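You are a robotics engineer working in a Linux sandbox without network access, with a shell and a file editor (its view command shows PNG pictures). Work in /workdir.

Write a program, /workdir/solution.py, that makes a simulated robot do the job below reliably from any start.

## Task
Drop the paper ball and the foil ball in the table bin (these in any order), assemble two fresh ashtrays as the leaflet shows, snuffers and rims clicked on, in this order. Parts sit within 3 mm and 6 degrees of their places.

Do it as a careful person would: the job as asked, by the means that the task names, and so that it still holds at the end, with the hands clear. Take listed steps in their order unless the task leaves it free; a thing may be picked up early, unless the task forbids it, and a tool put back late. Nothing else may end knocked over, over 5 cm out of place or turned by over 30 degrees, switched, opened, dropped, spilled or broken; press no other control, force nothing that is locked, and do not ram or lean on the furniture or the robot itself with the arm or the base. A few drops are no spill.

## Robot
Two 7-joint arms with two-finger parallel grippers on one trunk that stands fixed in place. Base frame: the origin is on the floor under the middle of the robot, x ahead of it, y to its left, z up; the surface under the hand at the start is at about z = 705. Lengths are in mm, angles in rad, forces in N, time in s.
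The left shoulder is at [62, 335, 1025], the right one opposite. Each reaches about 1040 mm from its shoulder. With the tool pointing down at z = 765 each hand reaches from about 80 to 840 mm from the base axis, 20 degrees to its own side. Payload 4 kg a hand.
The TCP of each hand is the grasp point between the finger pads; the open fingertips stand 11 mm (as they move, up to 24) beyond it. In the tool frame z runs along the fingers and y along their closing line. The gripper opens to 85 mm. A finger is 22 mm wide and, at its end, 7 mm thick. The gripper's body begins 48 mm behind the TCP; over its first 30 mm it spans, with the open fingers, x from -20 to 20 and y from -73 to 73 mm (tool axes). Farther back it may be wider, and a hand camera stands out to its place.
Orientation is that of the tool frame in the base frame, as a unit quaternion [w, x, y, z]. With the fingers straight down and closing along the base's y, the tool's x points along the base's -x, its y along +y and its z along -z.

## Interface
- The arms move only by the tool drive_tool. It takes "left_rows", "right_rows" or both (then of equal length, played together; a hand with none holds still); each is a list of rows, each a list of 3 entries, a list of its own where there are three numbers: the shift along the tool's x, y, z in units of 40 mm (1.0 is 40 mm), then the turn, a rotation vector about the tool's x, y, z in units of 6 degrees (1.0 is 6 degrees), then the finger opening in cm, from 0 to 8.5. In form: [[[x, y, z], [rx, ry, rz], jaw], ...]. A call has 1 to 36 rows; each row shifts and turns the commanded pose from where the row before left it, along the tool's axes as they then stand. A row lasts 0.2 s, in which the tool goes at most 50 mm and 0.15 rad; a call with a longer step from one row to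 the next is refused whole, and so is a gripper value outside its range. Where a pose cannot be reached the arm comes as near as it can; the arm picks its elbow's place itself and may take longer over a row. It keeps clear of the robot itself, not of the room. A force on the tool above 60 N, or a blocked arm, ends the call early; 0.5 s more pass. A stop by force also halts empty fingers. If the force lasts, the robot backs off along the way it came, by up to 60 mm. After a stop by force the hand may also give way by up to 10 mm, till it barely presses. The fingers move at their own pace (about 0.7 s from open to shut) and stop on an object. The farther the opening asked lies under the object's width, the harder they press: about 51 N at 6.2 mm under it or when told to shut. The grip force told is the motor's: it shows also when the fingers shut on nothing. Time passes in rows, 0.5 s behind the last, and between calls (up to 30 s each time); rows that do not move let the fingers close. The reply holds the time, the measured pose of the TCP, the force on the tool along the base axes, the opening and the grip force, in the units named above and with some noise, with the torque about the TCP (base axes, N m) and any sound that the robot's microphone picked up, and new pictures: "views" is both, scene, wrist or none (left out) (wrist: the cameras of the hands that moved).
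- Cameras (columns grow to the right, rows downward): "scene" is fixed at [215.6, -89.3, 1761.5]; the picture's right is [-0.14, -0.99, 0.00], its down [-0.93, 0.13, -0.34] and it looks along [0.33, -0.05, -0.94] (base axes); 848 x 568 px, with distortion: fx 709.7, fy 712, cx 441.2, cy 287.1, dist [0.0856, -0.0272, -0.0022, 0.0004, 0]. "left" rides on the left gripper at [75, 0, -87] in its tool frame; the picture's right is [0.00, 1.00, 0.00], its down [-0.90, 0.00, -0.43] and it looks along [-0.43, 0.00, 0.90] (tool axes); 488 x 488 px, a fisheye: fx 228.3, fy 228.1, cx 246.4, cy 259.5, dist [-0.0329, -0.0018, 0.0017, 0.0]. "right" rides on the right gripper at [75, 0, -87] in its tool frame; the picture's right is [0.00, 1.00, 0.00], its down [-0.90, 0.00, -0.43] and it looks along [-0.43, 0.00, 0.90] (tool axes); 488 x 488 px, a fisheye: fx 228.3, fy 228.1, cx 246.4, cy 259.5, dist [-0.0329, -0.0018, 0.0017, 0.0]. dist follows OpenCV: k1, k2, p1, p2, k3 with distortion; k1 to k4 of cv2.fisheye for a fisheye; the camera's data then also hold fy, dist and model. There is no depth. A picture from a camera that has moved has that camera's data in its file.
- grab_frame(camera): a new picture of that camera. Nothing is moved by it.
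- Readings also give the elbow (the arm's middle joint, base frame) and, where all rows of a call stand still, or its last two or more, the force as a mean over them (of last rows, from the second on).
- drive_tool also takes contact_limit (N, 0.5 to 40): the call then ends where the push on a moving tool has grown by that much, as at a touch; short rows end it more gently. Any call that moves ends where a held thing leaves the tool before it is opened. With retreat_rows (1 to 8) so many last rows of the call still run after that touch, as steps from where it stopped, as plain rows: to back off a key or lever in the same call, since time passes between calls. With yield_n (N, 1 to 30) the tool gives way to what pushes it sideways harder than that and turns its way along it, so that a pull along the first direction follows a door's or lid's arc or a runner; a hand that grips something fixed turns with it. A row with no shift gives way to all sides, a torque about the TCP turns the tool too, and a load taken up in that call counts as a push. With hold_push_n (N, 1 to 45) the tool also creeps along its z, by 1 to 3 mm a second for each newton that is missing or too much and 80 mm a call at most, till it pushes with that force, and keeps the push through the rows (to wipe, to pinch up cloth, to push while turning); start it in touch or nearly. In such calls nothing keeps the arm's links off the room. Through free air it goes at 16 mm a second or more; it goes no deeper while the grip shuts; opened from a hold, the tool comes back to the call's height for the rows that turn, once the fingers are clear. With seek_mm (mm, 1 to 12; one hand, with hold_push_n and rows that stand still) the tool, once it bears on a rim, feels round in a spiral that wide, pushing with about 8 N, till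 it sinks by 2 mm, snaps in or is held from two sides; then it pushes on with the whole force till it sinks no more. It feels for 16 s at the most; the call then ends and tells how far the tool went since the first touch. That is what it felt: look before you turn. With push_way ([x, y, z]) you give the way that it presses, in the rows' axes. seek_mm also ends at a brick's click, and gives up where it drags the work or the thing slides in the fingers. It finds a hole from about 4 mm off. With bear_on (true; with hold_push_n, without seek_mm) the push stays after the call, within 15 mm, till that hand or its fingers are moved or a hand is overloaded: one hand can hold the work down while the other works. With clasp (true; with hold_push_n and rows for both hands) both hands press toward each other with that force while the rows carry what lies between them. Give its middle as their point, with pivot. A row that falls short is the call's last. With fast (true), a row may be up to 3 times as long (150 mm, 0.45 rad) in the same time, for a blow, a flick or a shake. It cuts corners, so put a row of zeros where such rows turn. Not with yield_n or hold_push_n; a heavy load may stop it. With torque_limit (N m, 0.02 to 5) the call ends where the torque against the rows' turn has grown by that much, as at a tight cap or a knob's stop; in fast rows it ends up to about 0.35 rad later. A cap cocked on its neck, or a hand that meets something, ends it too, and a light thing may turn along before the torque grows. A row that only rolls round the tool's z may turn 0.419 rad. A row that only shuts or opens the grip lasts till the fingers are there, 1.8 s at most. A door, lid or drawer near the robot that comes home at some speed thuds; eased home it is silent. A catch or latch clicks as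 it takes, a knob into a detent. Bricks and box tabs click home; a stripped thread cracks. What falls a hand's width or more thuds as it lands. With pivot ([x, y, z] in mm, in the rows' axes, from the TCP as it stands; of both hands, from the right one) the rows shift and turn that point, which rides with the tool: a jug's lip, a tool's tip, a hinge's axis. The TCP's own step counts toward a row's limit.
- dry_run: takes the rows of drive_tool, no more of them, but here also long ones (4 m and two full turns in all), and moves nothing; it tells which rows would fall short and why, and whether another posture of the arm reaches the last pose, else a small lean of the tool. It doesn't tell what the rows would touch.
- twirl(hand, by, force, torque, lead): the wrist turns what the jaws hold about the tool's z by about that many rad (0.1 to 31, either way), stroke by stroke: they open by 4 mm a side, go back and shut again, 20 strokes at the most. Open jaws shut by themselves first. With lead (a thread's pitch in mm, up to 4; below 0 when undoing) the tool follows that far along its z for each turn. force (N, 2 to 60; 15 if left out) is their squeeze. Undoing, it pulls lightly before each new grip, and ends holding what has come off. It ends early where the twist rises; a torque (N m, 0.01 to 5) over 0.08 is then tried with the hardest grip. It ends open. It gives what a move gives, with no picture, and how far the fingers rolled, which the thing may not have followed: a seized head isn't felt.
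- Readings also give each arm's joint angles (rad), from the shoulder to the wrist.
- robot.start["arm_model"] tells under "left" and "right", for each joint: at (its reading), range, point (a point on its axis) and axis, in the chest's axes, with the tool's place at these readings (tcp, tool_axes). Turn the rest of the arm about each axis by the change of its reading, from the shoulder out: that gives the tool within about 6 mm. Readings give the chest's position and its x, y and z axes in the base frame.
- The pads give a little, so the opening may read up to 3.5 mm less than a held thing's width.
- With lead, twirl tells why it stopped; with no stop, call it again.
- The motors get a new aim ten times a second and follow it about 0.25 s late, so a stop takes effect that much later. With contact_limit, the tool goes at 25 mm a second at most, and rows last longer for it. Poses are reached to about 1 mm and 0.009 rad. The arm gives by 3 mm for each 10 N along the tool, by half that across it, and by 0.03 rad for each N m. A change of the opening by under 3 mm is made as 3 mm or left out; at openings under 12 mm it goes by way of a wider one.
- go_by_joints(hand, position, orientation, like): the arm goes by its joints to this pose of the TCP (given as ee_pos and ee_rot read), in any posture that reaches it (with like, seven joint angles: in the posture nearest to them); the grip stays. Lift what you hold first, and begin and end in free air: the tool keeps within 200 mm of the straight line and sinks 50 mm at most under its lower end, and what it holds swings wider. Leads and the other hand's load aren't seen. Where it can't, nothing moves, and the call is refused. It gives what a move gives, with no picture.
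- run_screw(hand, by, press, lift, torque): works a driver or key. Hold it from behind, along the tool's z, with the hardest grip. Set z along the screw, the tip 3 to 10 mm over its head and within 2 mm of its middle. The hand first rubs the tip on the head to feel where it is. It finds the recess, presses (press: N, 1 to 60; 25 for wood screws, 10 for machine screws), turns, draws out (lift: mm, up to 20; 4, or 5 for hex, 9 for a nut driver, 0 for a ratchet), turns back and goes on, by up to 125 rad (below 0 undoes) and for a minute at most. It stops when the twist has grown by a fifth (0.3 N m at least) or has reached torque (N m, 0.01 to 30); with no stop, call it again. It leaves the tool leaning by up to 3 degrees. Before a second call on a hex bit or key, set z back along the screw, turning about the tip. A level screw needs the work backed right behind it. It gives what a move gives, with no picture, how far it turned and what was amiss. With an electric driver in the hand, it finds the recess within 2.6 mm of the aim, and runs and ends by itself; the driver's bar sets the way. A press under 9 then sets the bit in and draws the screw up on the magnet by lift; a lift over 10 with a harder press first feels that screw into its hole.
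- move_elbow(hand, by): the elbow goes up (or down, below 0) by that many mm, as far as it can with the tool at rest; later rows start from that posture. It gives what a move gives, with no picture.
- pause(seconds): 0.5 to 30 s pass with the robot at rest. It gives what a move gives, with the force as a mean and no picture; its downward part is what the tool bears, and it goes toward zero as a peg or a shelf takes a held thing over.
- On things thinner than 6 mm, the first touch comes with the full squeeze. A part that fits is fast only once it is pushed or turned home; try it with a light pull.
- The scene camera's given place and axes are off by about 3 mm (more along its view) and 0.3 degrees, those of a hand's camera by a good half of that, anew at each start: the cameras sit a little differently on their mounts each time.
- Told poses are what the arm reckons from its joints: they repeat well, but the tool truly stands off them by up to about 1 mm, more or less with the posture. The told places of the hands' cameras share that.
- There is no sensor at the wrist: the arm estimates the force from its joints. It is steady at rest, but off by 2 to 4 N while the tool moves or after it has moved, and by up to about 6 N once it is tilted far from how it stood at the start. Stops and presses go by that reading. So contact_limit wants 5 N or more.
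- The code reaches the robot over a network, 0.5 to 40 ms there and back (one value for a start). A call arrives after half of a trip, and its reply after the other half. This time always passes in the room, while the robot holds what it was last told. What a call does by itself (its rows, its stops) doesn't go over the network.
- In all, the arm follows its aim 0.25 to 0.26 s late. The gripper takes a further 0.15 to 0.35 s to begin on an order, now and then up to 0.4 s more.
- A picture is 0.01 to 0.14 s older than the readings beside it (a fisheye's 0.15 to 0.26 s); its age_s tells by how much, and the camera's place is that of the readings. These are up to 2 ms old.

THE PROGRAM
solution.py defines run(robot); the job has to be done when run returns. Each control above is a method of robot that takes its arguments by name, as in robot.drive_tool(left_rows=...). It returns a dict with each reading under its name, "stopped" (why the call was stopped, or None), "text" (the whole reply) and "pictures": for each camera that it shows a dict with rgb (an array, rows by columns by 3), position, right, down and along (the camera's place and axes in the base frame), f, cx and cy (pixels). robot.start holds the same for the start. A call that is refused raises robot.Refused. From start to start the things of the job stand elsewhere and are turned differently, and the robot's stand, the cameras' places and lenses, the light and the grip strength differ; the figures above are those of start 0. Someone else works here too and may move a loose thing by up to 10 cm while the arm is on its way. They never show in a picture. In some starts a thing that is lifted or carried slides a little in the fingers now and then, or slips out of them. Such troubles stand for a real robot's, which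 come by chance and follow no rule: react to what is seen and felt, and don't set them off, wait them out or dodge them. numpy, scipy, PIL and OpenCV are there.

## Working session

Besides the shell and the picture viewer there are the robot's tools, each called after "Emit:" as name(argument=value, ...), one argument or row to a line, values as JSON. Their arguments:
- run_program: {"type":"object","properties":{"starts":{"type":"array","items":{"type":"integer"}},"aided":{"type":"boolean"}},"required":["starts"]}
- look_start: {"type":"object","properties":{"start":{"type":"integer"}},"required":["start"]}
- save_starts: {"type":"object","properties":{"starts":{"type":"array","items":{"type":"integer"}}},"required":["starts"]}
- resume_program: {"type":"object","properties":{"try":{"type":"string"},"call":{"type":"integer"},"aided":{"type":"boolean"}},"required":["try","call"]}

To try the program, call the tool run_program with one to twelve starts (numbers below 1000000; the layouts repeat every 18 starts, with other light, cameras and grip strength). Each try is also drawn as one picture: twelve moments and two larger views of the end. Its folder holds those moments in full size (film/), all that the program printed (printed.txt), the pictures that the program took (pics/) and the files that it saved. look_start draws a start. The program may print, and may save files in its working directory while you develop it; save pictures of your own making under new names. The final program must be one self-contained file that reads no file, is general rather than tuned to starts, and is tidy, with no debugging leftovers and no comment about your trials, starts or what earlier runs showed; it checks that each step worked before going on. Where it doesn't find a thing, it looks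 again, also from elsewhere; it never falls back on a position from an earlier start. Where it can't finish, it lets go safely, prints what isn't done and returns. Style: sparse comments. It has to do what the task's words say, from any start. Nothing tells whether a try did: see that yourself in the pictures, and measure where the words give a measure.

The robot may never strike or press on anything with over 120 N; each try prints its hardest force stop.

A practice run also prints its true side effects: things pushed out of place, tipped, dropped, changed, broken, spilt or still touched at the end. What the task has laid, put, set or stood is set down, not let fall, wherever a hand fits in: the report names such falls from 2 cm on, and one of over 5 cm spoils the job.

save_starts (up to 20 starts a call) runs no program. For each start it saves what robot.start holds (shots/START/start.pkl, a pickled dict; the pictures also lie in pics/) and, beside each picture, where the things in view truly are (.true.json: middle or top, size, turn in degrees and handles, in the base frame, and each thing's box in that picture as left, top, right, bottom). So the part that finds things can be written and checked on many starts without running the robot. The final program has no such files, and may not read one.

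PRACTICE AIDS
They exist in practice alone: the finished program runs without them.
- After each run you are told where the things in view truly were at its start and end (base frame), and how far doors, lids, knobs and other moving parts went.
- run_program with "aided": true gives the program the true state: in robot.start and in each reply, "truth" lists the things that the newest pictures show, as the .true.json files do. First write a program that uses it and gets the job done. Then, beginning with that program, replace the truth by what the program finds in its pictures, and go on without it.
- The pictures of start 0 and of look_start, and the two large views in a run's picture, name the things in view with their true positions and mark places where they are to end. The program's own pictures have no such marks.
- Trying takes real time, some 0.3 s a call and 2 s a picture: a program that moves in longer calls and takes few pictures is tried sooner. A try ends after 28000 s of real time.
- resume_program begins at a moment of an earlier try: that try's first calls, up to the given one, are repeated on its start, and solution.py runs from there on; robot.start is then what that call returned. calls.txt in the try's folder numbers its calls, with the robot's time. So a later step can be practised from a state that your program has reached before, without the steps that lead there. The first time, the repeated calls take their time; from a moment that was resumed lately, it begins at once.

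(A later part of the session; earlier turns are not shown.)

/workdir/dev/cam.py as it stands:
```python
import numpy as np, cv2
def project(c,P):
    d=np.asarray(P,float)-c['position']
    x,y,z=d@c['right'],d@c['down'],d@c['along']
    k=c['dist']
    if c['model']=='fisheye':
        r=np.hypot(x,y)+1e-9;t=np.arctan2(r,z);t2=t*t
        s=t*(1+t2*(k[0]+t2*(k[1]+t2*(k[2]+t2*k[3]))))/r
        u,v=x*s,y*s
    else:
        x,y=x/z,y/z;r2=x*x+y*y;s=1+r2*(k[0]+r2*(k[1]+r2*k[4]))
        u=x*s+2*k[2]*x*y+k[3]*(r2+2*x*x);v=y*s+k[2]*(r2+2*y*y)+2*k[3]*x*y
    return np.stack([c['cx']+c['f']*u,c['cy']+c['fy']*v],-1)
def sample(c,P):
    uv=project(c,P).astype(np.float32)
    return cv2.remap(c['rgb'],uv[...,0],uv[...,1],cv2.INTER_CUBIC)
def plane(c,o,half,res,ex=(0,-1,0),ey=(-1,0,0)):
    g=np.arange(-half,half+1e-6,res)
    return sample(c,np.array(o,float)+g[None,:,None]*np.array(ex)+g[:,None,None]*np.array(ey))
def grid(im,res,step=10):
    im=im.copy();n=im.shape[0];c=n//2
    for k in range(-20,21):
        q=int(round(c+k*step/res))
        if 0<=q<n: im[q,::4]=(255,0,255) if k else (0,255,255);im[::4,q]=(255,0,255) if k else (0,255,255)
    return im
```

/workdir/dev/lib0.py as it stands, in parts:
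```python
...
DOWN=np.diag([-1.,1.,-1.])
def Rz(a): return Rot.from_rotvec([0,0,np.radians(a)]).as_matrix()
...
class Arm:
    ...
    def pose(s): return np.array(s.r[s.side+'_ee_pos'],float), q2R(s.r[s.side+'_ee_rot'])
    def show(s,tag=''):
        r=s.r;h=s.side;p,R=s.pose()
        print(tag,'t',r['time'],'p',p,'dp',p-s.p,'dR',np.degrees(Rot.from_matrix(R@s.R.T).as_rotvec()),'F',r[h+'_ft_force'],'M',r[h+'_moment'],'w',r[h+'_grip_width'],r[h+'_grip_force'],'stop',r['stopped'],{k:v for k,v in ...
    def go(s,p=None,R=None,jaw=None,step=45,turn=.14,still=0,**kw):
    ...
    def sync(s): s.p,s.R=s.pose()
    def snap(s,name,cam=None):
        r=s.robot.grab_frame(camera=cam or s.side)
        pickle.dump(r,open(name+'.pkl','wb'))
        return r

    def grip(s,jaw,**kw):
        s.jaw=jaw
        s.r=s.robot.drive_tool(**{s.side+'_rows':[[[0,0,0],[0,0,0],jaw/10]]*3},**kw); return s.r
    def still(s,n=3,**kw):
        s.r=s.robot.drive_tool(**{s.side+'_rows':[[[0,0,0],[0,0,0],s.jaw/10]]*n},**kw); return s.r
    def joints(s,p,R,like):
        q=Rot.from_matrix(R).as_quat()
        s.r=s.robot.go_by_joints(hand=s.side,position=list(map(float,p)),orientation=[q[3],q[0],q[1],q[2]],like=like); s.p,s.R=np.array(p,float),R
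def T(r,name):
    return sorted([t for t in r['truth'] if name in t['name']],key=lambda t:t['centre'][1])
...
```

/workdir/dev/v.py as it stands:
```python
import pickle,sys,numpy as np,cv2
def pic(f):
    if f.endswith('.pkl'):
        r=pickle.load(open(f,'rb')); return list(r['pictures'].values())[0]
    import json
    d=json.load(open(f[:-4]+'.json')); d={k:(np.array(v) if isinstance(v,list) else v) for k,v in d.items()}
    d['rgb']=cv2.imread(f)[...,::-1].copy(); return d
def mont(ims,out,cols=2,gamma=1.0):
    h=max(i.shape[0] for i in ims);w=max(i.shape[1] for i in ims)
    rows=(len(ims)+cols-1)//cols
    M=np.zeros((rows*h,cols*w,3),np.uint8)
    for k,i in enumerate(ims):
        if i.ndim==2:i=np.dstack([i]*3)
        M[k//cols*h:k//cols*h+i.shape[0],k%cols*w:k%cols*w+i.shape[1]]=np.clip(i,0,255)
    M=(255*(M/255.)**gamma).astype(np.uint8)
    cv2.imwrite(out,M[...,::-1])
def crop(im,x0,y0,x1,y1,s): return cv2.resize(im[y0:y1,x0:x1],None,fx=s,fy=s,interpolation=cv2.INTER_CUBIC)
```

```bash
cd /workdir; cut -c1-190 runs/003_start0/printed.txt | head -19; cd dev; python3 -c "
from v import *
from cam import *
d='../runs/003_start0/'
P=lambda n:pic(d+n+'.pkl')
ims=[]
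for n in ('side','back','front'):
    p,R=pickle.load(open(d+'hand_%s_pose.pkl'%n,'rb'))
    ims.append(grid(plane(P('hand_'+n),p+[0,0,100],137.5,.5,(-1,0,0),(0,0,-1)),.5,20))
ims+=[crop(P(n)['rgb'],190,y,300,y+110,5) for n,y in (('snuf_top0',270),('snuf_top1',260),('snuf_bot0',260))]
ims+=[crop(P(n)['rgb'],110,170,385,445,2) for n in ('dish0','dish_held','dish_over')]
mont(ims,'../view/a.png',3,0.7)
"
```

```text
 t 8.2 p [ 450.3  300.4 1000. ] dp [0.3 0.4 0. ] dR [0.   0.23 0.  ] F [0.7, -0.2, -0.2] M [0.04, 0.09, 0.19] w 85.3 0.1 stop None {}
[-0.086, 0.258, -0.201, 1.719, 0.054, 1.175, -0.129]
 t 16.4 p [ 450.1 -300.1  999.5] dp [ 0.1 -0.1 -0.5] dR [-0.11  0.    0.  ] F [-0.3, -0.8, 1.6] M [0.2, -0.04, 0.02] w 85.3 0.0 stop None {}
[-0.065, 0.253, -0.176, 1.726, 0.049, 1.168, -0.124]
 t 18.5 p [ 499.9 -131.3 1001.1] dp [-0.1 -1.3  1.1] dR [0.   0.   0.11] F [-0.1, 0.7, 0.7] M [-0.08, -0.16, 0.07] w 85.3 0.1 stop None {}
 t 22.2 p [ 498.9   89.6 1100. ] dp [-1.1 -0.4  0. ] dR [ 0.33 -0.33 -0.14] F [1.8, -0.4, -0.9] M [-0.28, -0.06, -0.43] w 85.3 0.0 stop None {}
pre t 41.4 p [ 449.3 -599.8  740.1] dp [-0.7  0.2  0.1] dR [ 0.    0.   -0.23] F [-0.7, -0.4, 0.4] M [0.2, -0.14, 0.07] w 85.3 0.1 stop None {}
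touch 85 t 45.0 p [ 449.7 -599.6  716. ] dp [-0.3  0.4  6. ] dR [ 0.    0.   -0.23] F [-1.4, -0.6, 1.8] M [0.16, -0.34, 0.16] w 85.3 0.1 stop stopped in row 16 (right hand): the force on the
pre t 46.5 p [ 449.8 -599.9  739.3] dp [-0.2  0.1 -0.7] dR [-0.34  0.11  0.23] F [-0.1, -0.1, 1.1] M [0.16, 0.05, 0.0] w 65.3 0.1 stop None {}
touch 65 t 49.3 p [ 450.2 -599.8  722.4] dp [ 0.2  0.2 12.4] dR [-0.11  0.    0.11] F [-1.5, -1.1, 3.0] M [0.18, -0.21, -0.13] w 65.3 0.5 stop stopped in row 11 (right hand): the force on th
pre t 50.9 p [ 450.  -600.2  739.9] dp [ 0.  -0.2 -0.1] dR [-0.11  0.    0.11] F [-0.9, -0.4, -1.1] M [0.17, -0.1, -0.08] w 45.2 0.1 stop None {}
touch 45 t 53.2 p [ 449.6 -600.1  726.5] dp [-0.4 -0.1 16.5] dR [-0.11  0.   -0.46] F [-0.9, 0.4, 1.1] M [0.0, -0.15, 0.01] w 45.2 0.2 stop stopped in row 9 (right hand): the force on the to
pre t 54.7 p [ 450.3 -600.1  740.1] dp [ 0.3 -0.1  0.1] dR [-0.11  0.    0.11] F [-1.0, 0.4, -1.3] M [0.07, -0.22, 0.1] w 29.9 0.1 stop None {}
touch 30 t 57.0 p [ 450.2 -600.3  728.2] dp [ 0.2 -0.3 18.2] dR [ 0.46 -0.    0.11] F [-1.7, -0.2, 0.4] M [-0.01, -0.35, 0.03] w 29.9 0.0 stop stopped in row 9 (right hand): the force on the
pre t 58.6 p [ 449.9 -599.2  739.9] dp [-0.1  0.8 -0.1] dR [-0.11  0.    0.11] F [-1.3, 0.5, -0.5] M [-0.01, -0.16, 0.0] w 20.1 0.0 stop None {}
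touch 20 t 60.8 p [ 449.7 -599.5  728.8] dp [-0.3  0.5 18.8] dR [0.   0.   0.11] F [-0.6, 0.3, 1.6] M [0.06, -0.16, 0.22] w 20.1 0.2 stop stopped in row 8 (right hand): the force on the tool
pre t 62.3 p [ 450.5 -600.5  740. ] dp [ 0.5 -0.5  0. ] dR [0.   0.   0.11] F [-1.1, -0.8, -0.8] M [0.25, -0.07, -0.05] w 0.0 39.0 stop None {}
touch 0 t 64.3 p [ 450.5 -600.4  728.6] dp [ 0.5 -0.4 18.6] dR [0.   0.11 0.11] F [-1.9, -0.5, 2.7] M [0.17, -0.27, 0.09] w 0.0 38.6 stop stopped in row 8 (right hand): the force on the tool
time: 64.3
```

View /workdir/view/a.png

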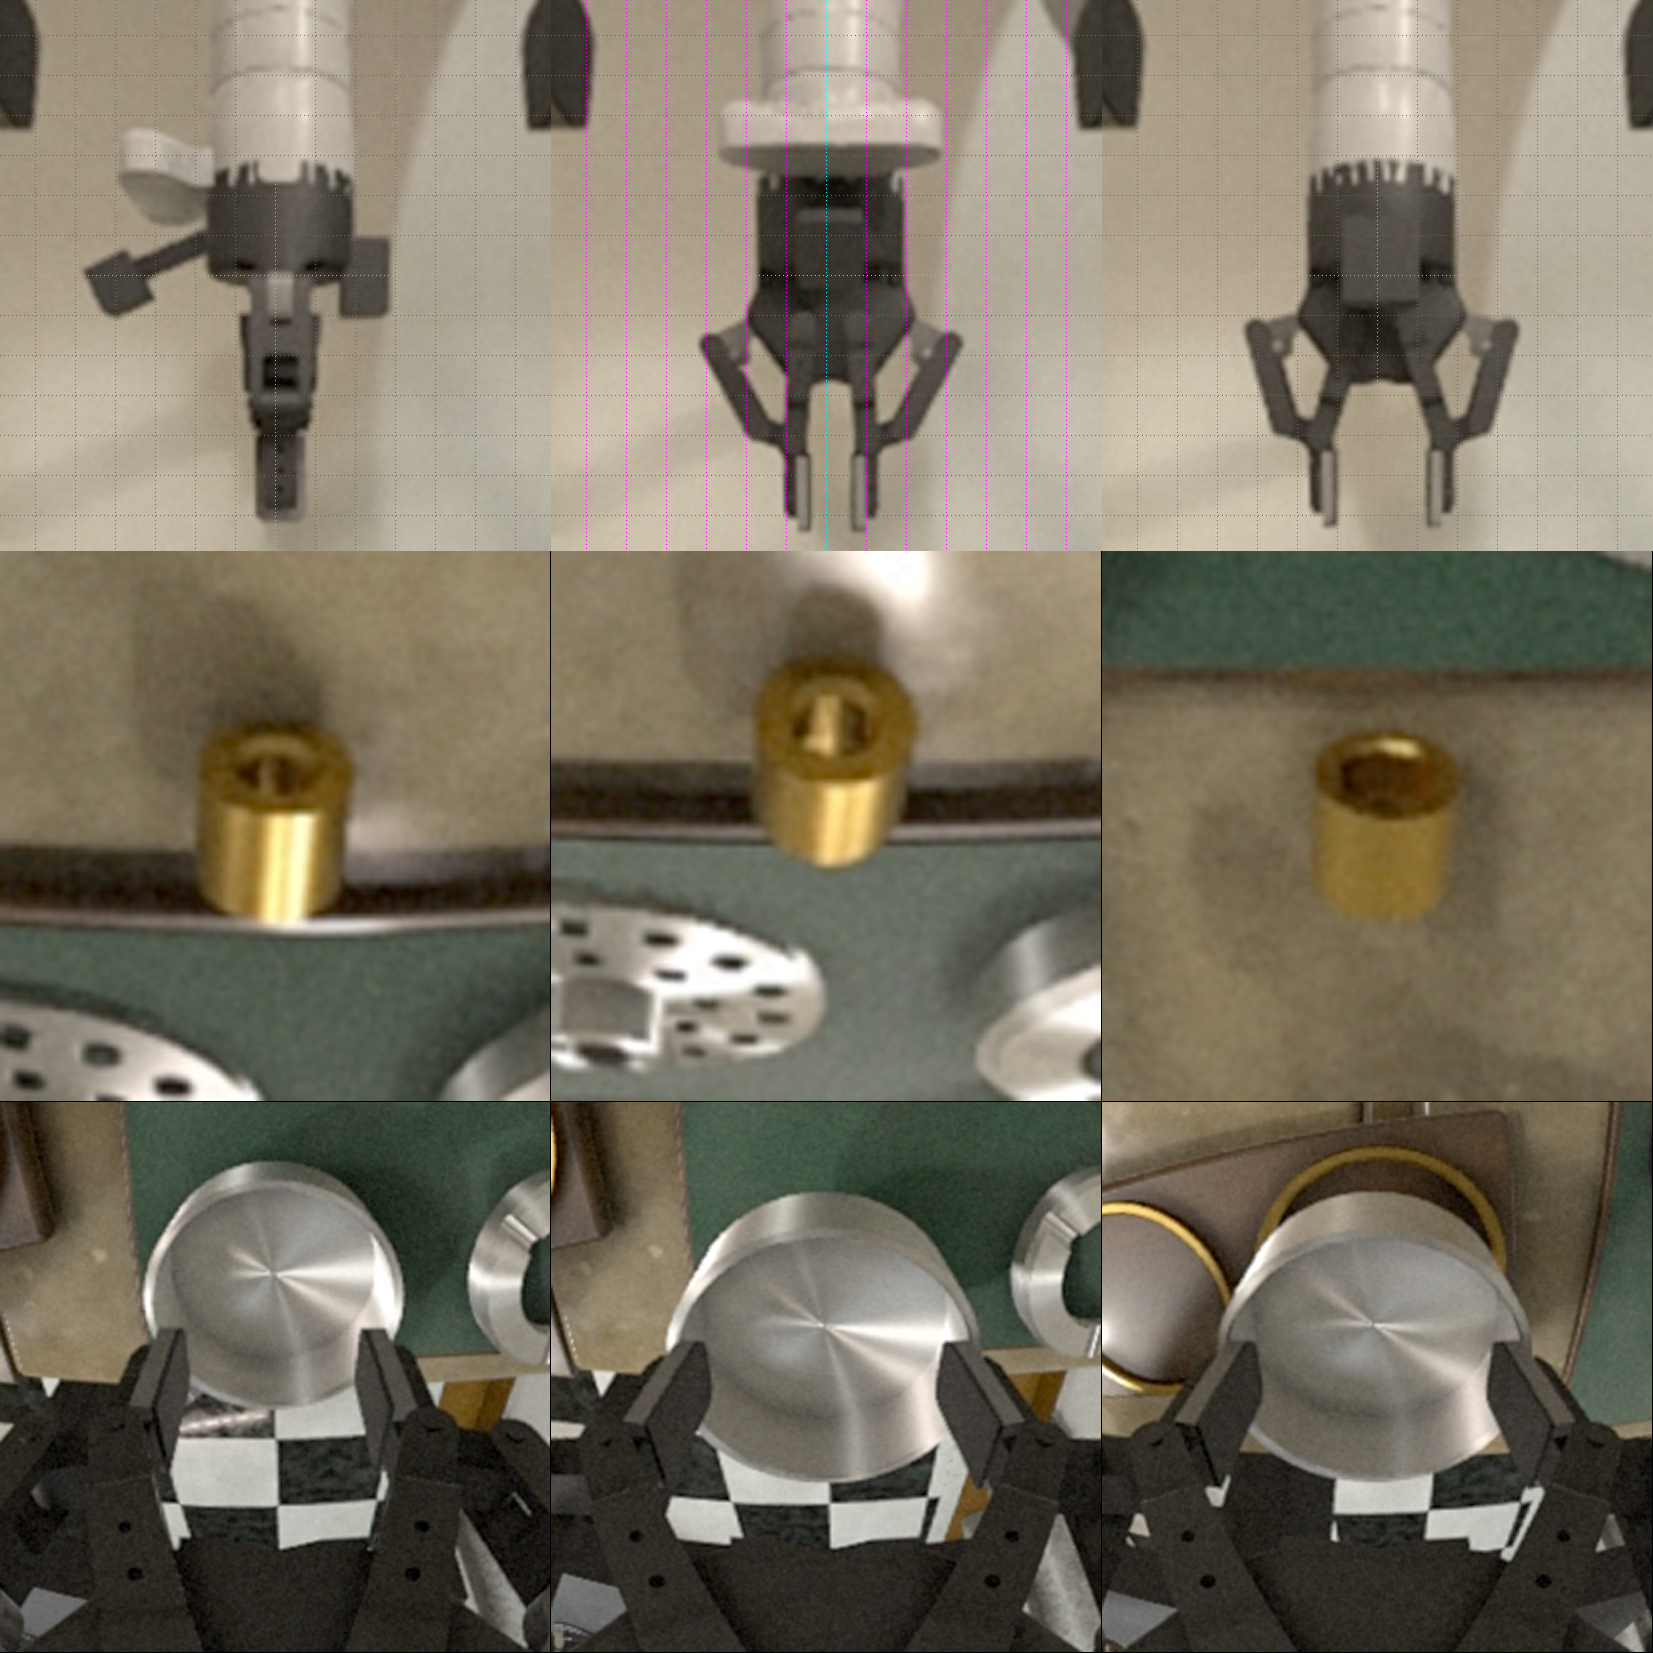

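```bash
cd /workdir; sed -i "s/'stop',r\['stopped'\],{k:v for k,v in r.items() if not k.startswith(('left','right','chest'))/'stop',(r['stopped'] or '')[:60],{k:v for k,v in r.items() if not k.startswith(('left','right','chest','stopped'))/" dev/lib0.py
cat dev/lib0.py > solution.py; cat >> solution.py <<'E'
def run(robot):
    L=Arm(robot,'left');A=Arm(robot,'right')
    D=Rz(180)@DOWN
    L.joints([450,400,1000],D,[0,.5,0,1.5,0,1.2,0])
    A.joints([450,-300,1000],D,[0,.5,0,1.5,0,1.2,0])
    r0=robot.start
    st=T(r0,'stand')[0];a=np.radians(st['yaw']);g=np.array(st['centre'])[:2]+55*np.array([np.cos(a),np.sin(a)])
    def now(name):
        return min(T(A.r,name),key=lambda t:np.linalg.norm(np.array(t['centre'])-A.pose()[0]))
    def say(name):
        t=now(name);print('     ',t['name'],t['centre'],t['yaw'],t['tilt'],t['foot_top_z'])
    for name,off,tipz,w0,w1,R,k,low in (('steel dish',42,731,24,0,Rz(90)@D,0,712),('liner',0,735,30,0,Rz(90)@D,0,716),('grate',0,717.5,40,12,Rz(90)@D,0,735),('snuffer',0,718,40,10,Rz(90)@D,1,745),('rim',36.8,720,36,10,Rz(90)@D,0,740)):
        c=np.array(T(r0,name)[k]['centre'])[:2];q=c+off*R[:2,1]
        A.go([*q,850],R,jaw=w0)
        A.go([*q,tipz+70],R,still=1);A.snap(name+'_pre')
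        A.go([*q,tipz+23.8],R,step=15);A.go()
        A.grip(w1);A.show(name+' grip');say(name)
        A.go([*q,tipz+100],R,step=20,still=1);A.snap(name+'_held')
        A.go([*(g+off*R[:2,1]),tipz+100],R);say(name)
        t=now(name);p=A.pose()[0];d=g-np.array(t['centre'])[:2];h=p[2]-t['foot_top_z'][0]
        q=p[:2]+d
        A.go([*q,low+28],R,step=20,still=1);A.go();A.snap(name+'_over');say(name)
        A.go([*q,low+h],R,step=2,contact_limit=6) if 0 else None
    
E
python3 - <<'E'
s=open('/workdir/solution.py').read()
s=s[:s.index("        A.go([*q,low+28]")]+'''        A.go([*q,low+h+(45 if name=='liner' else 32)],R,step=20,still=1);A.go();A.snap(name+'_over');say(name)
        A.go([*q,low+h],R,step=2,contact_limit=6);A.show('touch');print('      foot',A.pose()[0][2]-h);say(name)
        A.snap(name+'_touch')
        if name in('snuffer','rim'):
            for f in (8,15,25,35):
                A.still(5,hold_push_n=f);A.show('push%d'%f);say(name)
        else:
            A.still(5,hold_push_n=8);A.show('push');say(name)
        A.sync()
        A.grip(A.r['right_grip_width']+8);A.show('open');say(name)
        A.go(A.p+[0,0,50],step=15,still=1);say(name)
        A.go([*g,820],jaw=85,still=2);A.snap(name+'_done')
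'''
open('/workdir/solution.py','w').write(s)
E
```

```text
(no output)
```

Emit:
run_program(
  starts=[0],
  aided=true,
)

```text
start 0: the program ran to its end; ended at 145 s after 103 calls; force stops 0; side effects: none; picture: runs/004_start0/film.png
truly, at the start (base frame, mm): paper ball middle [677.0, -50.0, 720.0], turned -92.0 degrees; table bin middle [683.0, -288.0, 755.0], turned -87.0 degrees; foil ball middle [643.0, -178.0, 716.0], turned -17.0 degrees; ashtray stand middle [493.0, -90.0, 716.0], turned -81.0 degrees; steel dish middle [436.0, 141.0, 730.0], turned -92.0 degrees; black liner middle [577.0, 154.0, 731.0], turned 0.0 degrees; steel grate middle [558.0, 269.0, 720.0], turned -92.0 degrees; steel dish middle [440.0, -302.0, 730.0], turned -90.0 degrees; black liner middle [558.0, -302.0, 731.0], turned -90.0 degrees; steel grate middle [558.0, -434.0, 720.0], turned -90.0 degrees; brass snuffer middle [515.0, 87.0, 722.0], turned 88.0 degrees; notched rim middle [443.0, 273.0, 720.0], turned 178.0 degrees; brass snuffer middle [517.0, -513.0, 714.0], turned -4.0 degrees; notched rim middle [443.0, -434.0, 720.0], turned 180.0 degrees; green parts board middle [496.0, 205.0, 709.0], turned -92.0 degrees; green parts board middle [498.0, -368.0, 709.0], turned -90.0 degrees
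truly, at the end (base frame, mm): paper ball middle [677.0, -50.0, 720.0], turned -92.0 degrees; table bin middle [683.0, -288.0, 755.0], turned -87.0 degrees; foil ball middle [643.0, -178.0, 716.0], turned -17.0 degrees; ashtray stand middle [494.0, -90.0, 716.0], turned -81.0 degrees; steel dish middle [436.0, 141.0, 730.0], turned -92.0 degrees; black liner middle [577.0, 154.0, 731.0], turned 0.0 degrees; steel grate middle [558.0, 269.0, 720.0], turned -92.0 degrees; steel dish middle [503.0, -145.0, 738.0], turned -89.0 degrees; black liner middle [481.0, -333.0, 731.0], turned -91.0 degrees; steel grate middle [504.0, -145.0, 732.0], turned -90.0 degrees; brass snuffer middle [504.0, -144.0, 748.0], turned 90.0 degrees; notched rim middle [443.0, 273.0, 720.0], turned 178.0 degrees; brass snuffer middle [517.0, -513.0, 714.0], turned -4.0 degrees; notched rim middle [504.0, -145.0, 758.0], turned 180.0 degrees; shallow used ashtray middle [676.0, -76.0, 717.0], turned -92.0 degrees; green parts board middle [498.0, -368.0, 709.0], turned -90.0 degrees
      brass snuffer [503.0, -144.0, 748.0] 90.0 0 [739.0, 757.0]
push25 t 107.6 p [ 503.2 -144.4  765.6] dp [ 0.7   0.42 -7.8 ] dR [ 0.32 -0.32  0.08] F [-4.5, -2.3, 23.1] M [0.01, 0.09, -0.07] w 18.4 40.6 stop  {}
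      brass snuffer [503.0, -144.0, 748.0] 90.0 0 [739.0, 757.0]
push35 t 109.1 p [ 503.4 -144.1  762.7] dp [  0.9    0.72 -10.7 ] dR [ 0.24 -0.4   0.08] F [-7.8, -3.7, 34.5] M [-0.01, 0.08, 0.1] w 18.4 40.1 stop  {}
      brass snuffer [503.0, -144.0, 748.0] 90.0 0 [739.0, 757.0]
open t 111.0 p [ 503.7 -144.   761.7] dp [ 0.3  0.1 -1. ] dR [ 0.08 -0.08  0.  ] F [0.5, 0.4, 1.9] M [0.05, 0.07, 0.0] w 26.9 0.0 stop  {}
      brass snuffer [503.0, -144.0, 748.0] 90.0 0 [739.0, 757.0]
      brass snuffer [503.0, -144.0, 748.0] 90.0 0 [739.0, 757.0]
rim grip t 122.5 p [ 480.1 -433.9  743.9] dp [0.3 0.1 0.1] dR [-0.32  0.16  0.16] F [-1.3, -0.4, -0.7] M [0.21, -0.18, 0.09] w 20.4 50.5 stop  {}
      notched rim [442.0, -434.0, 721.0] 180.0 0 [713.0, 728.0]
      notched rim [502.0, -145.0, 797.0] 179.0 1 [789.0, 805.0]
      notched rim [502.0, -145.0, 781.0] 180.0 0 [773.0, 788.0]
touch t 132.8 p [ 540.1 -145.1  781.3] dp [ 0.9  -0.68  9.9 ] dR [-0.32  0.16 -0.32] F [-0.5, -0.2, 1.6] M [0.03, -0.15, 0.11] w 20.4 51.2 stop stopped in row 15 (right hand): the force on the tool change {}
      foot 749.9
      notched rim [502.0, -145.0, 758.0] 179.0 0 [750.0, 765.0]
push8 t 134.3 p [ 540.3 -145.   781.2] dp [ 1.1  -0.58  9.8 ] dR [-0.32  0.16 -0.32] F [-0.8, -1.3, 8.4] M [0.03, 0.01, 0.14] w 20.4 50.7 stop  {}
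      notched rim [502.0, -145.0, 758.0] 179.0 0 [750.0, 765.0]
push15 t 135.8 p [ 540.7 -144.6  780.2] dp [ 1.5  -0.18  8.8 ] dR [-0.32  0.16 -0.16] F [-2.2, -1.9, 13.4] M [0.01, 0.12, 0.15] w 20.4 51.0 stop  {}
      notched rim [502.0, -145.0, 758.0] 179.0 1 [749.0, 766.0]
push25 t 137.4 p [ 541.  -144.3  779.6] dp [1.8  0.12 8.2 ] dR [-0.41  0.08 -0.16] F [-5.6, -3.8, 25.0] M [0.02, 0.23, 0.16] w 20.4 50.7 stop  {}
      notched rim [503.0, -145.0, 758.0] 179.0 2 [749.0, 767.0]
push35 t 138.9 p [ 541.4 -144.1  779.4] dp [2.2  0.32 8.  ] dR [-0.32 -0.16 -0.16] F [-7.4, -4.4, 35.2] M [0.04, 0.19, 0.16] w 20.4 51.2 stop  {}
      notched rim [504.0, -145.0, 758.0] 179.0 2 [749.0, 767.0]
open t 141.5 p [ 541.5 -144.5  780.8] dp [ 0.1 -0.4  1.4] dR [0. 0. 0.] F [-0.3, -1.0, -0.6] M [0.22, -0.03, 0.08] w 28.6 0.1 stop  {}
      notched rim [504.0, -145.0, 758.0] 180.0 0 [750.0, 765.0]
      notched rim [504.0, -145.0, 758.0] 180.0 0 [750.0, 765.0]
```

```bash
cd /workdir; sed 's/dp \[[^]]*\] dR \[[^]]*\]//' runs/004_start0/printed.txt | cut -c1-150 | head -50
```

```text
steel dish grip t 23.2 p [ 482.6 -302.7  754.8]  F [-0.3, 0.6, 1.9] M [0.0, 0.03, 0.06] w 4.1 47.6 stop  {}
      steel dish [440.0, -302.0, 730.0] -90.0 0 [713.0, 747.0]
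      steel dish [501.0, -144.0, 806.0] -89.0 0 [788.0, 823.0]
      steel dish [501.0, -145.0, 762.0] -89.0 1 [744.0, 779.0]
touch t 31.9 p [ 544.7 -144.3  762.9]  F [-0.7, 0.1, 2.5] M [-0.12, -0.02, 0.13] w 4.1 47.2 stop stopped in row 15 (right hand): the force on the tool
      foot 720.5
      steel dish [502.0, -144.0, 738.0] -90.0 0 [721.0, 756.0]
push t 33.5 p [ 544.7 -144.4  762.8]  F [-0.4, -0.2, 5.3] M [-0.11, -0.01, 0.08] w 4.1 47.8 stop  {}
      steel dish [502.0, -144.0, 738.0] -90.0 0 [721.0, 755.0]
open t 35.4 p [ 544.7 -144.4  762.7]  F [-0.3, 0.8, 1.8] M [-0.19, 0.0, 0.05] w 11.9 0.1 stop  {}
      steel dish [502.0, -144.0, 738.0] -90.0 0 [721.0, 755.0]
      steel dish [502.0, -144.0, 738.0] -90.0 0 [721.0, 755.0]
liner grip t 44.9 p [ 557.8 -303.3  758.5]  F [-1.3, 0.0, 0.1] M [0.11, -0.17, -0.03] w 0.0 37.9 stop  {}
      black liner [481.0, -333.0, 731.0] -91.0 0 [713.0, 750.0]
      black liner [481.0, -333.0, 731.0] -91.0 0 [713.0, 750.0]
      black liner [577.0, 154.0, 731.0] 0.0 0 [713.0, 750.0]
touch t 56.4 p [523.2  43.9 836.5]  F [-1.8, 0.5, 1.0] M [-0.09, -0.35, -0.01] w 0.0 37.8 stop  {}
      foot 714.4
      black liner [577.0, 154.0, 731.0] 0.0 0 [713.0, 750.0]
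push t 58.0 p [523.3  43.3 821.3]  F [-1.4, 0.6, 0.1] M [-0.16, -0.03, 0.15] w 0.0 37.2 stop  {}
      black liner [577.0, 154.0, 731.0] 0.0 0 [713.0, 750.0]
open t 59.5 p [523.2  43.3 821.4]  F [-1.4, 0.6, 0.1] M [-0.16, -0.03, 0.15] w 8.2 0.0 stop  {}
      black liner [577.0, 154.0, 731.0] 0.0 0 [713.0, 750.0]
      black liner [577.0, 154.0, 731.0] 0.0 0 [713.0, 750.0]
grate grip t 70.4 p [ 558.3 -435.2  742. ]  F [-1.4, -0.8, 0.1] M [0.27, -0.15, -0.05] w 20.7 49.9 stop  {}
      steel grate [558.0, -434.0, 720.0] -90.0 0 [713.0, 727.0]
      steel grate [499.0, -144.0, 796.0] -90.0 0 [789.0, 803.0]
      steel grate [503.0, -145.0, 774.0] -90.0 0 [767.0, 781.0]
touch t 79.5 p [ 503.3 -145.1  763.1]  F [-1.1, 0.2, 0.9] M [0.01, -0.2, 0.13] w 20.7 49.5 stop  {}
      foot 734.2
      steel grate [503.0, -145.0, 741.0] -90.0 0 [734.0, 748.0]
push t 81.1 p [ 503.7 -145.5  755.3]  F [-0.6, -0.5, 0.7] M [0.15, -0.21, -0.11] w 20.7 50.2 stop  {}
      steel grate [503.0, -145.0, 733.0] -90.0 0 [726.0, 740.0]
open t 82.6 p [ 503.7 -145.6  755.4]  F [-0.7, -0.4, 1.5] M [0.14, -0.23, -0.12] w 29.2 0.0 stop  {}
      steel grate [503.0, -145.0, 732.0] -90.0 0 [725.0, 739.0]
      steel grate [503.0, -145.0, 732.0] -90.0 0 [725.0, 739.0]
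snuffer grip t 94.0 p [514.8  87.  741.5]  F [-0.9, -0.4, 1.5] M [0.09, -0.06, 0.07] w 18.4 40.4 stop  {}
      brass snuffer [514.0, 87.0, 722.0] 90.0 0 [713.0, 731.0]
      brass snuffer [501.0, -144.0, 799.0] 90.0 1 [790.0, 808.0]
      brass snuffer [502.0, -145.0, 786.0] 90.0 1 [777.0, 795.0]
touch t 102.9 p [ 502.4 -144.8  773.7]  F [-0.7, -1.4, 0.4] M [0.18, -0.16, 0.06] w 18.4 39.9 stop  {}
      foot 745.3000000000001
      brass snuffer [502.0, -144.0, 754.0] 90.0 1 [745.0, 763.0]
push8 t 104.5 p [ 503.1 -144.2  767. ]  F [-2.5, -1.5, 8.6] M [-0.01, -0.06, -0.03] w 18.4 39.6 stop  {}
      brass snuffer [503.0, -144.0, 748.0] 90.0 0 [739.0, 757.0]
push15 t 106.0 p [ 503.2 -144.2  766.9]  F [-4.0, -1.1, 14.9] M [-0.02, -0.03, -0.01] w 18.4 40.3 stop  {}
      brass snuffer [503.0, -144.0, 748.0] 90.0 0 [739.0, 757.0]
push25 t 107.6 p [ 503.2 -144.4  765.6]  F [-4.5, -2.3, 23.1] M [0.01, 0.09, -0.07] w 18.4 40.6 stop  {}
      brass snuffer [503.0, -144.0, 748.0] 90.0 0 [739.0, 757.0]
push35 t 109.1 p [ 503.4 -144.1  762.7]  F [-7.8, -3.7, 34.5] M [-0.01, 0.08, 0.1] w 18.4 40.1 stop  {}
```

```bash
cd /workdir; python3 -c "
import pickle
for n in ('steel dish_done','liner_pre','liner_held'):
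    r=pickle.load(open('runs/004_start0/'+n+'.pkl','rb'));print(n,[t['centre'] for t in r['truth'] if 'liner' in t['name']])
"
python3 - <<'E'
s=open('/workdir/solution.py').read()
s=s.replace("""        A.go([*q,tipz+70],R,still=1);A.snap(name+'_pre')
""","""        A.go([*q,tipz+70],R,still=1);say(name)
        c=np.array(now(name)['centre'])[:2];q=c+off*R[:2,1]
        A.go([*q,tipz+70],R,still=1);A.snap(name+'_pre')
""")
s=s.replace("for f in (8,15,25,35)","for f in (8,15)").replace("0,735),('snuffer'","0,733),('snuffer'").replace("1,745)","1,742)")
s+='''        if name in('snuffer','rim'):
            t=now(name);z=t['foot_top_z'][1]+(23.8 if name=='snuffer' else 16.5)
            A.go([*t['centre'][:2],z+20],Rz(30)@R,jaw=4 if name=='snuffer' else 68,still=4);A.go()
            A.go([*t['centre'][:2],z-4],step=2,contact_limit=6);A.show('touch')
            for f in (8,15,20,25,30,35,40,45):
                A.still(5,hold_push_n=f);A.show('tips%d'%f);say(name)
            A.go(A.p+[0,0,30],step=15,still=1);say(name)
            A.go([*g,820],jaw=85,still=2);A.snap(name+'_pressed')
'''
open('/workdir/solution.py','w').write(s)
E
```

```text
steel dish_done [[577.0, 154.0, 731.0], [558.0, -302.0, 731.0]]
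liner_pre [[577.0, 154.0, 731.0], [482.0, -333.0, 731.0]]
liner_held [[577.0, 154.0, 731.0], [481.0, -333.0, 731.0]]
```

Emit:
run_program(
  starts=[0],
  aided=true,
)

```text
start 0: the program ran to its end; ended at 179 s after 132 calls; force stops 0; side effects: none; picture: runs/005_start0/film.png
truly, at the start (base frame, mm): paper ball middle [677.0, -50.0, 720.0], turned -92.0 degrees; table bin middle [683.0, -288.0, 755.0], turned -87.0 degrees; foil ball middle [643.0, -178.0, 716.0], turned -17.0 degrees; ashtray stand middle [493.0, -90.0, 716.0], turned -81.0 degrees; steel dish middle [436.0, 141.0, 730.0], turned -92.0 degrees; black liner middle [577.0, 154.0, 731.0], turned 0.0 degrees; steel grate middle [558.0, 269.0, 720.0], turned -92.0 degrees; steel dish middle [440.0, -302.0, 730.0], turned -90.0 degrees; black liner middle [558.0, -302.0, 731.0], turned -90.0 degrees; steel grate middle [558.0, -434.0, 720.0], turned -90.0 degrees; brass snuffer middle [515.0, 87.0, 722.0], turned 88.0 degrees; notched rim middle [443.0, 273.0, 720.0], turned 178.0 degrees; brass snuffer middle [517.0, -513.0, 714.0], turned -4.0 degrees; notched rim middle [443.0, -434.0, 720.0], turned 180.0 degrees; green parts board middle [496.0, 205.0, 709.0], turned -92.0 degrees; green parts board middle [498.0, -368.0, 709.0], turned -90.0 degrees
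truly, at the end (base frame, mm): paper ball middle [677.0, -50.0, 720.0], turned -92.0 degrees; table bin middle [683.0, -288.0, 755.0], turned -87.0 degrees; foil ball middle [643.0, -178.0, 716.0], turned -17.0 degrees; ashtray stand middle [493.0, -90.0, 716.0], turned -81.0 degrees; steel dish middle [436.0, 141.0, 730.0], turned -92.0 degrees; black liner middle [577.0, 154.0, 731.0], turned 0.0 degrees; steel grate middle [558.0, 269.0, 720.0], turned -92.0 degrees; steel dish middle [503.0, -145.0, 738.0], turned -89.0 degrees; black liner middle [503.0, -145.0, 743.0], turned -90.0 degrees; steel grate middle [503.0, -144.0, 748.0], turned -89.0 degrees; brass snuffer middle [503.0, -145.0, 764.0], turned 89.0 degrees; notched rim middle [443.0, 273.0, 720.0], turned 178.0 degrees; brass snuffer middle [517.0, -513.0, 714.0], turned -4.0 degrees; notched rim middle [503.0, -145.0, 757.0], turned 179.0 degrees; shallow used ashtray middle [676.0, -76.0, 717.0], turned -92.0 degrees; green parts board middle [498.0, -368.0, 709.0], turned -90.0 degrees
-0.12, 0.1] w 20.4 45.4 stop  {}
      notched rim [502.0, -144.0, 758.0] 179.0 0 [750.0, 766.0]
push15 t 152.3 p [ 540.4 -144.1  781.1] dp [0.6  0.32 9.3 ] dR [ 0.32 -0.    0.16] F [-2.5, 1.1, 14.0] M [-0.16, 0.05, 0.09] w 20.4 45.8 stop  {}
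      notched rim [502.0, -144.0, 758.0] 179.0 1 [749.0, 766.0]
open t 154.7 p [ 540.2 -144.2  781.7] dp [-0.2 -0.1  0.6] dR [0. 0. 0.] F [-0.9, 1.5, 1.0] M [-0.21, -0.21, 0.04] w 28.6 0.1 stop  {}
      notched rim [502.0, -144.0, 758.0] 179.0 0 [750.0, 765.0]
      notched rim [502.0, -144.0, 758.0] 179.0 0 [750.0, 765.0]
touch t 163.3 p [ 502.4 -144.3  781.9] dp [ 0.4 -0.3  4.4] dR [ 0.  0. -0.] F [0.5, -0.6, 3.2] M [0.17, 0.14, -0.06] w 68.0 0.2 stop stopped in row 12 (right hand): the force on the tool change {}
tips8 t 164.8 p [ 502.7 -144.1  781.8] dp [ 0.7 -0.1  4.3] dR [ 0.  0. -0.] F [-1.0, -1.1, 8.3] M [0.17, 0.17, -0.08] w 68.3 1.5 stop  {}
      notched rim [502.0, -144.0, 758.0] 179.0 0 [750.0, 765.0]
tips15 t 166.3 p [ 502.9 -143.8  781.5] dp [0.9 0.2 4. ] dR [-0.06 -0.1  -0.  ] F [-1.2, -2.3, 14.5] M [0.14, 0.28, -0.08] w 68.7 4.9 stop  {}
      notched rim [502.0, -144.0, 758.0] 179.0 0 [750.0, 765.0]
tips20 t 167.9 p [ 503.4 -143.5  782. ] dp [1.4 0.5 4.5] dR [-0.06 -0.1  -0.  ] F [-2.3, -1.4, 19.9] M [0.11, 0.31, -0.12] w 66.6 7.0 stop  {}
      notched rim [503.0, -144.0, 758.0] 179.0 0 [750.0, 765.0]
tips25 t 169.4 p [ 503.9 -143.6  781.6] dp [1.9 0.4 4.1] dR [-0.06 -0.1  -0.  ] F [-4.1, -2.4, 25.0] M [0.09, 0.38, -0.11] w 67.7 10.3 stop  {}
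      notched rim [503.0, -144.0, 757.0] 179.0 0 [750.0, 765.0]
tips30 t 170.9 p [ 503.8 -143.4  780.4] dp [1.8 0.6 2.9] dR [-0.1   0.06  0.1 ] F [-4.9, -2.6, 30.8] M [-0.06, 0.49, -0.06] w 68.0 13.3 stop  {'heard': 'snap'}
      notched rim [502.0, -144.0, 756.0] 179.0 0 [749.0, 764.0]
tips35 t 173.0 p [ 504.7 -143.   778.3] dp [2.7 1.  0.8] dR [-0.16 -0.04  0.25] F [-3.7, -2.8, 30.7] M [-0.11, 0.46, 0.04] w 72.8 13.1 stop  {}
      notched rim [502.0, -144.0, 756.0] 179.0 0 [749.0, 764.0]
tips40 t 175.0 p [ 505.3 -142.7  778.9] dp [3.3 1.3 1.4] dR [-0.18  0.37  0.25] F [-7.5, -4.7, 47.4] M [-0.09, 0.66, 0.15] w 71.1 22.5 stop  {}
      notched rim [503.0, -145.0, 756.0] 179.0 0 [749.0, 764.0]
tips45 t 176.5 p [ 505.2 -142.8  779. ] dp [3.2 1.2 1.5] dR [-0.3   0.17  0.16] F [-6.9, -4.6, 45.3] M [0.0, 0.57, 0.15] w 71.1 21.2 stop  {}
      notched rim [503.0, -145.0, 756.0] 179.0 0 [749.0, 764.0]
      notched rim [503.0, -145.0, 757.0] 179.0 0 [749.0, 764.0]
```

```bash
cd /workdir; sed 's/dp \[[^]]*\] dR \[[^]]*\]//; s/M \[[^]]*\]//; s/stopped in row.*change//' runs/005_start0/printed.txt | cut -c1-170 | sed -n 13,75p
```

```text
      steel dish [502.0, -144.0, 738.0] -90.0 0 [721.0, 755.0]
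      black liner [558.0, -302.0, 731.0] -90.0 0 [713.0, 750.0]
liner grip t 46.4 p [ 558.3 -301.7  759.1]  F [-1.2, 0.6, 1.4]  w 11.9 51.3 stop  {}
      black liner [558.0, -302.0, 731.0] -90.0 0 [713.0, 750.0]
      black liner [501.0, -144.0, 807.0] -90.0 0 [788.0, 825.0]
      black liner [502.0, -145.0, 780.0] -90.0 0 [761.0, 798.0]
touch t 56.1 p [ 502.7 -144.7  771.2]  F [-1.4, 0.5, 1.0]  w 11.9 50.9 stop  {}
      foot 724.8000000000001
      black liner [502.0, -145.0, 744.0] -90.0 0 [725.0, 762.0]
push t 57.7 p [ 503.  -144.5  771.1]  F [-2.9, -0.1, 6.9]  w 11.9 50.4 stop  {}
      black liner [502.0, -145.0, 743.0] -90.0 0 [725.0, 762.0]
open t 59.6 p [ 503.  -144.6  771.1]  F [-1.5, 1.0, 0.6]  w 20.4 0.0 stop  {}
      black liner [502.0, -145.0, 743.0] -90.0 0 [725.0, 762.0]
      black liner [502.0, -145.0, 743.0] -90.0 0 [725.0, 762.0]
      steel grate [558.0, -434.0, 720.0] -90.0 0 [713.0, 727.0]
grate grip t 70.8 p [ 558.2 -434.3  741.8]  F [-1.7, 0.0, 1.5]  w 20.7 41.8 stop  {}
      steel grate [557.0, -434.0, 720.0] -90.0 0 [713.0, 727.0]
      steel grate [501.0, -145.0, 796.0] -90.0 1 [788.0, 803.0]
      steel grate [502.0, -145.0, 772.0] -90.0 0 [765.0, 779.0]
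touch t 79.8 p [ 502.7 -144.1  769.7]  F [-1.5, 0.1, 1.9]  w 20.7 42.1 stop  {}
      foot 740.3000000000001
      steel grate [502.0, -144.0, 748.0] -90.0 0 [741.0, 755.0]
push t 81.4 p [ 503.1 -144.   769.7]  F [-2.3, -0.1, 7.3]  w 20.7 42.1 stop  {}
      steel grate [502.0, -144.0, 748.0] -90.0 0 [741.0, 755.0]
open t 83.4 p [ 502.9 -144.1  769.7]  F [-0.8, 0.6, 1.8]  w 29.2 0.2 stop  {}
      steel grate [502.0, -144.0, 748.0] -90.0 0 [741.0, 755.0]
      steel grate [502.0, -144.0, 748.0] -90.0 0 [741.0, 755.0]
      brass snuffer [515.0, 87.0, 722.0] 88.0 0 [713.0, 731.0]
snuffer grip t 94.2 p [515.9  87.4 742.6]  F [-0.4, 0.4, 1.4]  w 18.7 42.7 stop  {}
      brass snuffer [515.0, 87.0, 722.0] 89.0 0 [713.0, 731.0]
      brass snuffer [502.0, -144.0, 799.0] 89.0 1 [790.0, 808.0]
      brass snuffer [501.0, -145.0, 784.0] 89.0 0 [775.0, 793.0]
touch t 102.0 p [ 501.3 -144.6  786.1]  F [-0.2, 0.3, 1.8]  w 18.7 42.0 stop  {}
      foot 756.2
      brass snuffer [501.0, -145.0, 765.0] 89.0 0 [756.0, 775.0]
push8 t 103.5 p [ 502.4 -144.3  785.8]  F [-1.0, -0.4, 7.0]  w 18.7 42.6 stop  {}
      brass snuffer [502.0, -144.0, 765.0] 89.0 0 [756.0, 774.0]
push15 t 105.1 p [ 502.8 -144.1  785.6]  F [-2.0, -0.7, 14.5]  w 18.7 42.5 stop  {}
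      brass snuffer [502.0, -144.0, 765.0] 89.0 0 [756.0, 774.0]
open t 107.0 p [ 502.7 -144.1  785.9]  F [-0.4, 0.1, 1.4]  w 26.9 0.0 stop  {}
      brass snuffer [503.0, -144.0, 765.0] 89.0 0 [756.0, 774.0]
      brass snuffer [503.0, -144.0, 765.0] 89.0 0 [756.0, 774.0]
touch t 116.1 p [ 503.  -143.9  798.2]  F [-2.2, 1.1, 2.3]  w 0.0 1.3 stop  {}
tips8 t 118.3 p [ 503.7 -143.3  798.2]  F [-2.7, 0.7, 6.4]  w 0.0 22.9 stop  {}
      brass snuffer [503.0, -144.0, 765.0] 89.0 0 [756.0, 774.0]
tips15 t 119.9 p [ 503.9 -143.2  797.9]  F [-4.4, -0.1, 14.8]  w 0.0 22.6 stop  {}
      brass snuffer [504.0, -144.0, 765.0] 89.0 0 [756.0, 774.0]
tips20 t 121.4 p [ 504.  -143.1  797.8]  F [-5.7, -0.9, 20.3]  w 0.0 22.5 stop  {}
      brass snuffer [504.0, -144.0, 765.0] 89.0 0 [756.0, 774.0]
tips25 t 122.9 p [ 503.7 -143.2  796.7]  F [-7.0, -1.4, 23.6]  w 0.0 22.8 stop  {'heard': 'snap'}
      brass snuffer [504.0, -144.0, 764.0] 89.0 0 [755.0, 773.0]
tips30 t 124.5 p [ 503.8 -143.3  796.6]  F [-8.2, -2.2, 30.0]  w 0.0 22.9 stop  {}
      brass snuffer [504.0, -144.0, 764.0] 89.0 0 [755.0, 773.0]
tips35 t 126.0 p [ 503.9 -143.3  796.6]  F [-9.4, -2.8, 34.2]  w 0.0 22.9 stop  {}
      brass snuffer [504.0, -144.0, 764.0] 89.0 0 [755.0, 773.0]
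tips40 t 127.5 p [ 503.9 -143.3  796.5]  F [-10.8, -3.5, 39.7]  w 0.0 22.6 stop  {}
      brass snuffer [504.0, -144.0, 764.0] 89.0 0 [755.0, 773.0]
tips45 t 129.1 p [ 504.  -143.3  796.5]  F [-12.1, -4.1, 43.9]  w 0.0 22.6 stop  {}
      brass snuffer [504.0, -144.0, 764.0] 89.0 0 [755.0, 773.0]
      brass snuffer [503.0, -145.0, 764.0] 89.0 0 [755.0, 773.0]
      notched rim [443.0, -434.0, 720.0] 180.0 0 [713.0, 728.0]
rim grip t 140.6 p [ 480.4 -433.6  744.5]  F [-1.6, 0.3, 0.9]  w 20.4 45.8 stop  {}
      notched rim [443.0, -434.0, 721.0] 179.0 0 [713.0, 729.0]
```

```bash
cd /workdir; cat dev/lib0.py > solution.py; cat >> solution.py <<'E'
def run(robot):
    L=Arm(robot,'left');A=Arm(robot,'right')
    D=Rz(180)@DOWN
    L.joints([380,480,1000],D,[0,.5,0,1.5,0,1.2,0])
    A.joints([380,-480,1000],D,[0,.5,0,1.5,0,1.2,0])
    r=A.snap('scene','scene')
    rng=np.random.default_rng(int(robot.start['left_ee_pos'][0]*10))
    r0=robot.start
    s=np.array(T(r0,'stand')[0]['centre'])[:2]
    def view(H,xy,h,yaw,name,off=75):
        R=Rz(yaw)@D
        p=np.array([*xy,705+h-87])-off*R[:,0]
        sh=np.array([62,335 if H is L else -335]);d=p[:2]-sh;n=np.linalg.norm(d)
        if n>690:
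            R=Rot.from_rotvec(np.array([d[1],-d[0],0])/n*np.arcsin((n-690)/310)).as_matrix()@R
        if np.linalg.norm(H.p[:2]-p[:2])>100 or H.p[2]<850: 
            if H.p[2]<850: H.go([*H.p[:2],850])
            H.go([*p[:2],max(850,p[2])],R)
        H.go(p,R,still=1);H.snap(name)
        if np.linalg.norm(H.pose()[0]-p)>3: H.show(name)
    for H,sg in((L,1),(A,-1)):
        view(H,s+[-10,290*sg],300,0,'survey_'+H.side)
        if H is A: view(H,s+[130,-60],300,0,'survey_mid')
        for k,y in enumerate((-100,0,100)):
            H.go([*H.p[:2],900],Rz(-30*sg)@D)
            view(H,s,(200,260,200)[k],y-30*sg,'calib%d_'%k+H.side,40)
        H.go([*H.p[:2],900],D)
        for name in ('steel dish','liner','grate','snuffer','rim')+(('paper ball','foil ball','bin') if H is A else ()):
            c=np.array(T(r0,name)[-1 if H is L else 0]['centre'])[:2]
            yaw=rng.uniform(-80,80) if H is L else rng.uniform(60,89)*(rng.choice([-1,1]) if 'ball' not in name else 1)
            n=name.split()[-1] if 'ball' not in name else name.split()[0]
            view(H,c,250 if name=='bin' else 190 if H is L else 225,yaw,n+'_top_'+H.side)
            if name!='bin':
                c=np.array(min(T(H.r,name),key=lambda t:np.linalg.norm(t['centre'][:2]-c))['centre'])[:2]
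                view(H,c,175,yaw,n+'_obl_'+H.side,0)
        H.go([*H.p[:2],900]);H.go([380,480*sg,1000],D);print(H.r[H.side+'_joint angles'])
E
```

```text
(no output)
```

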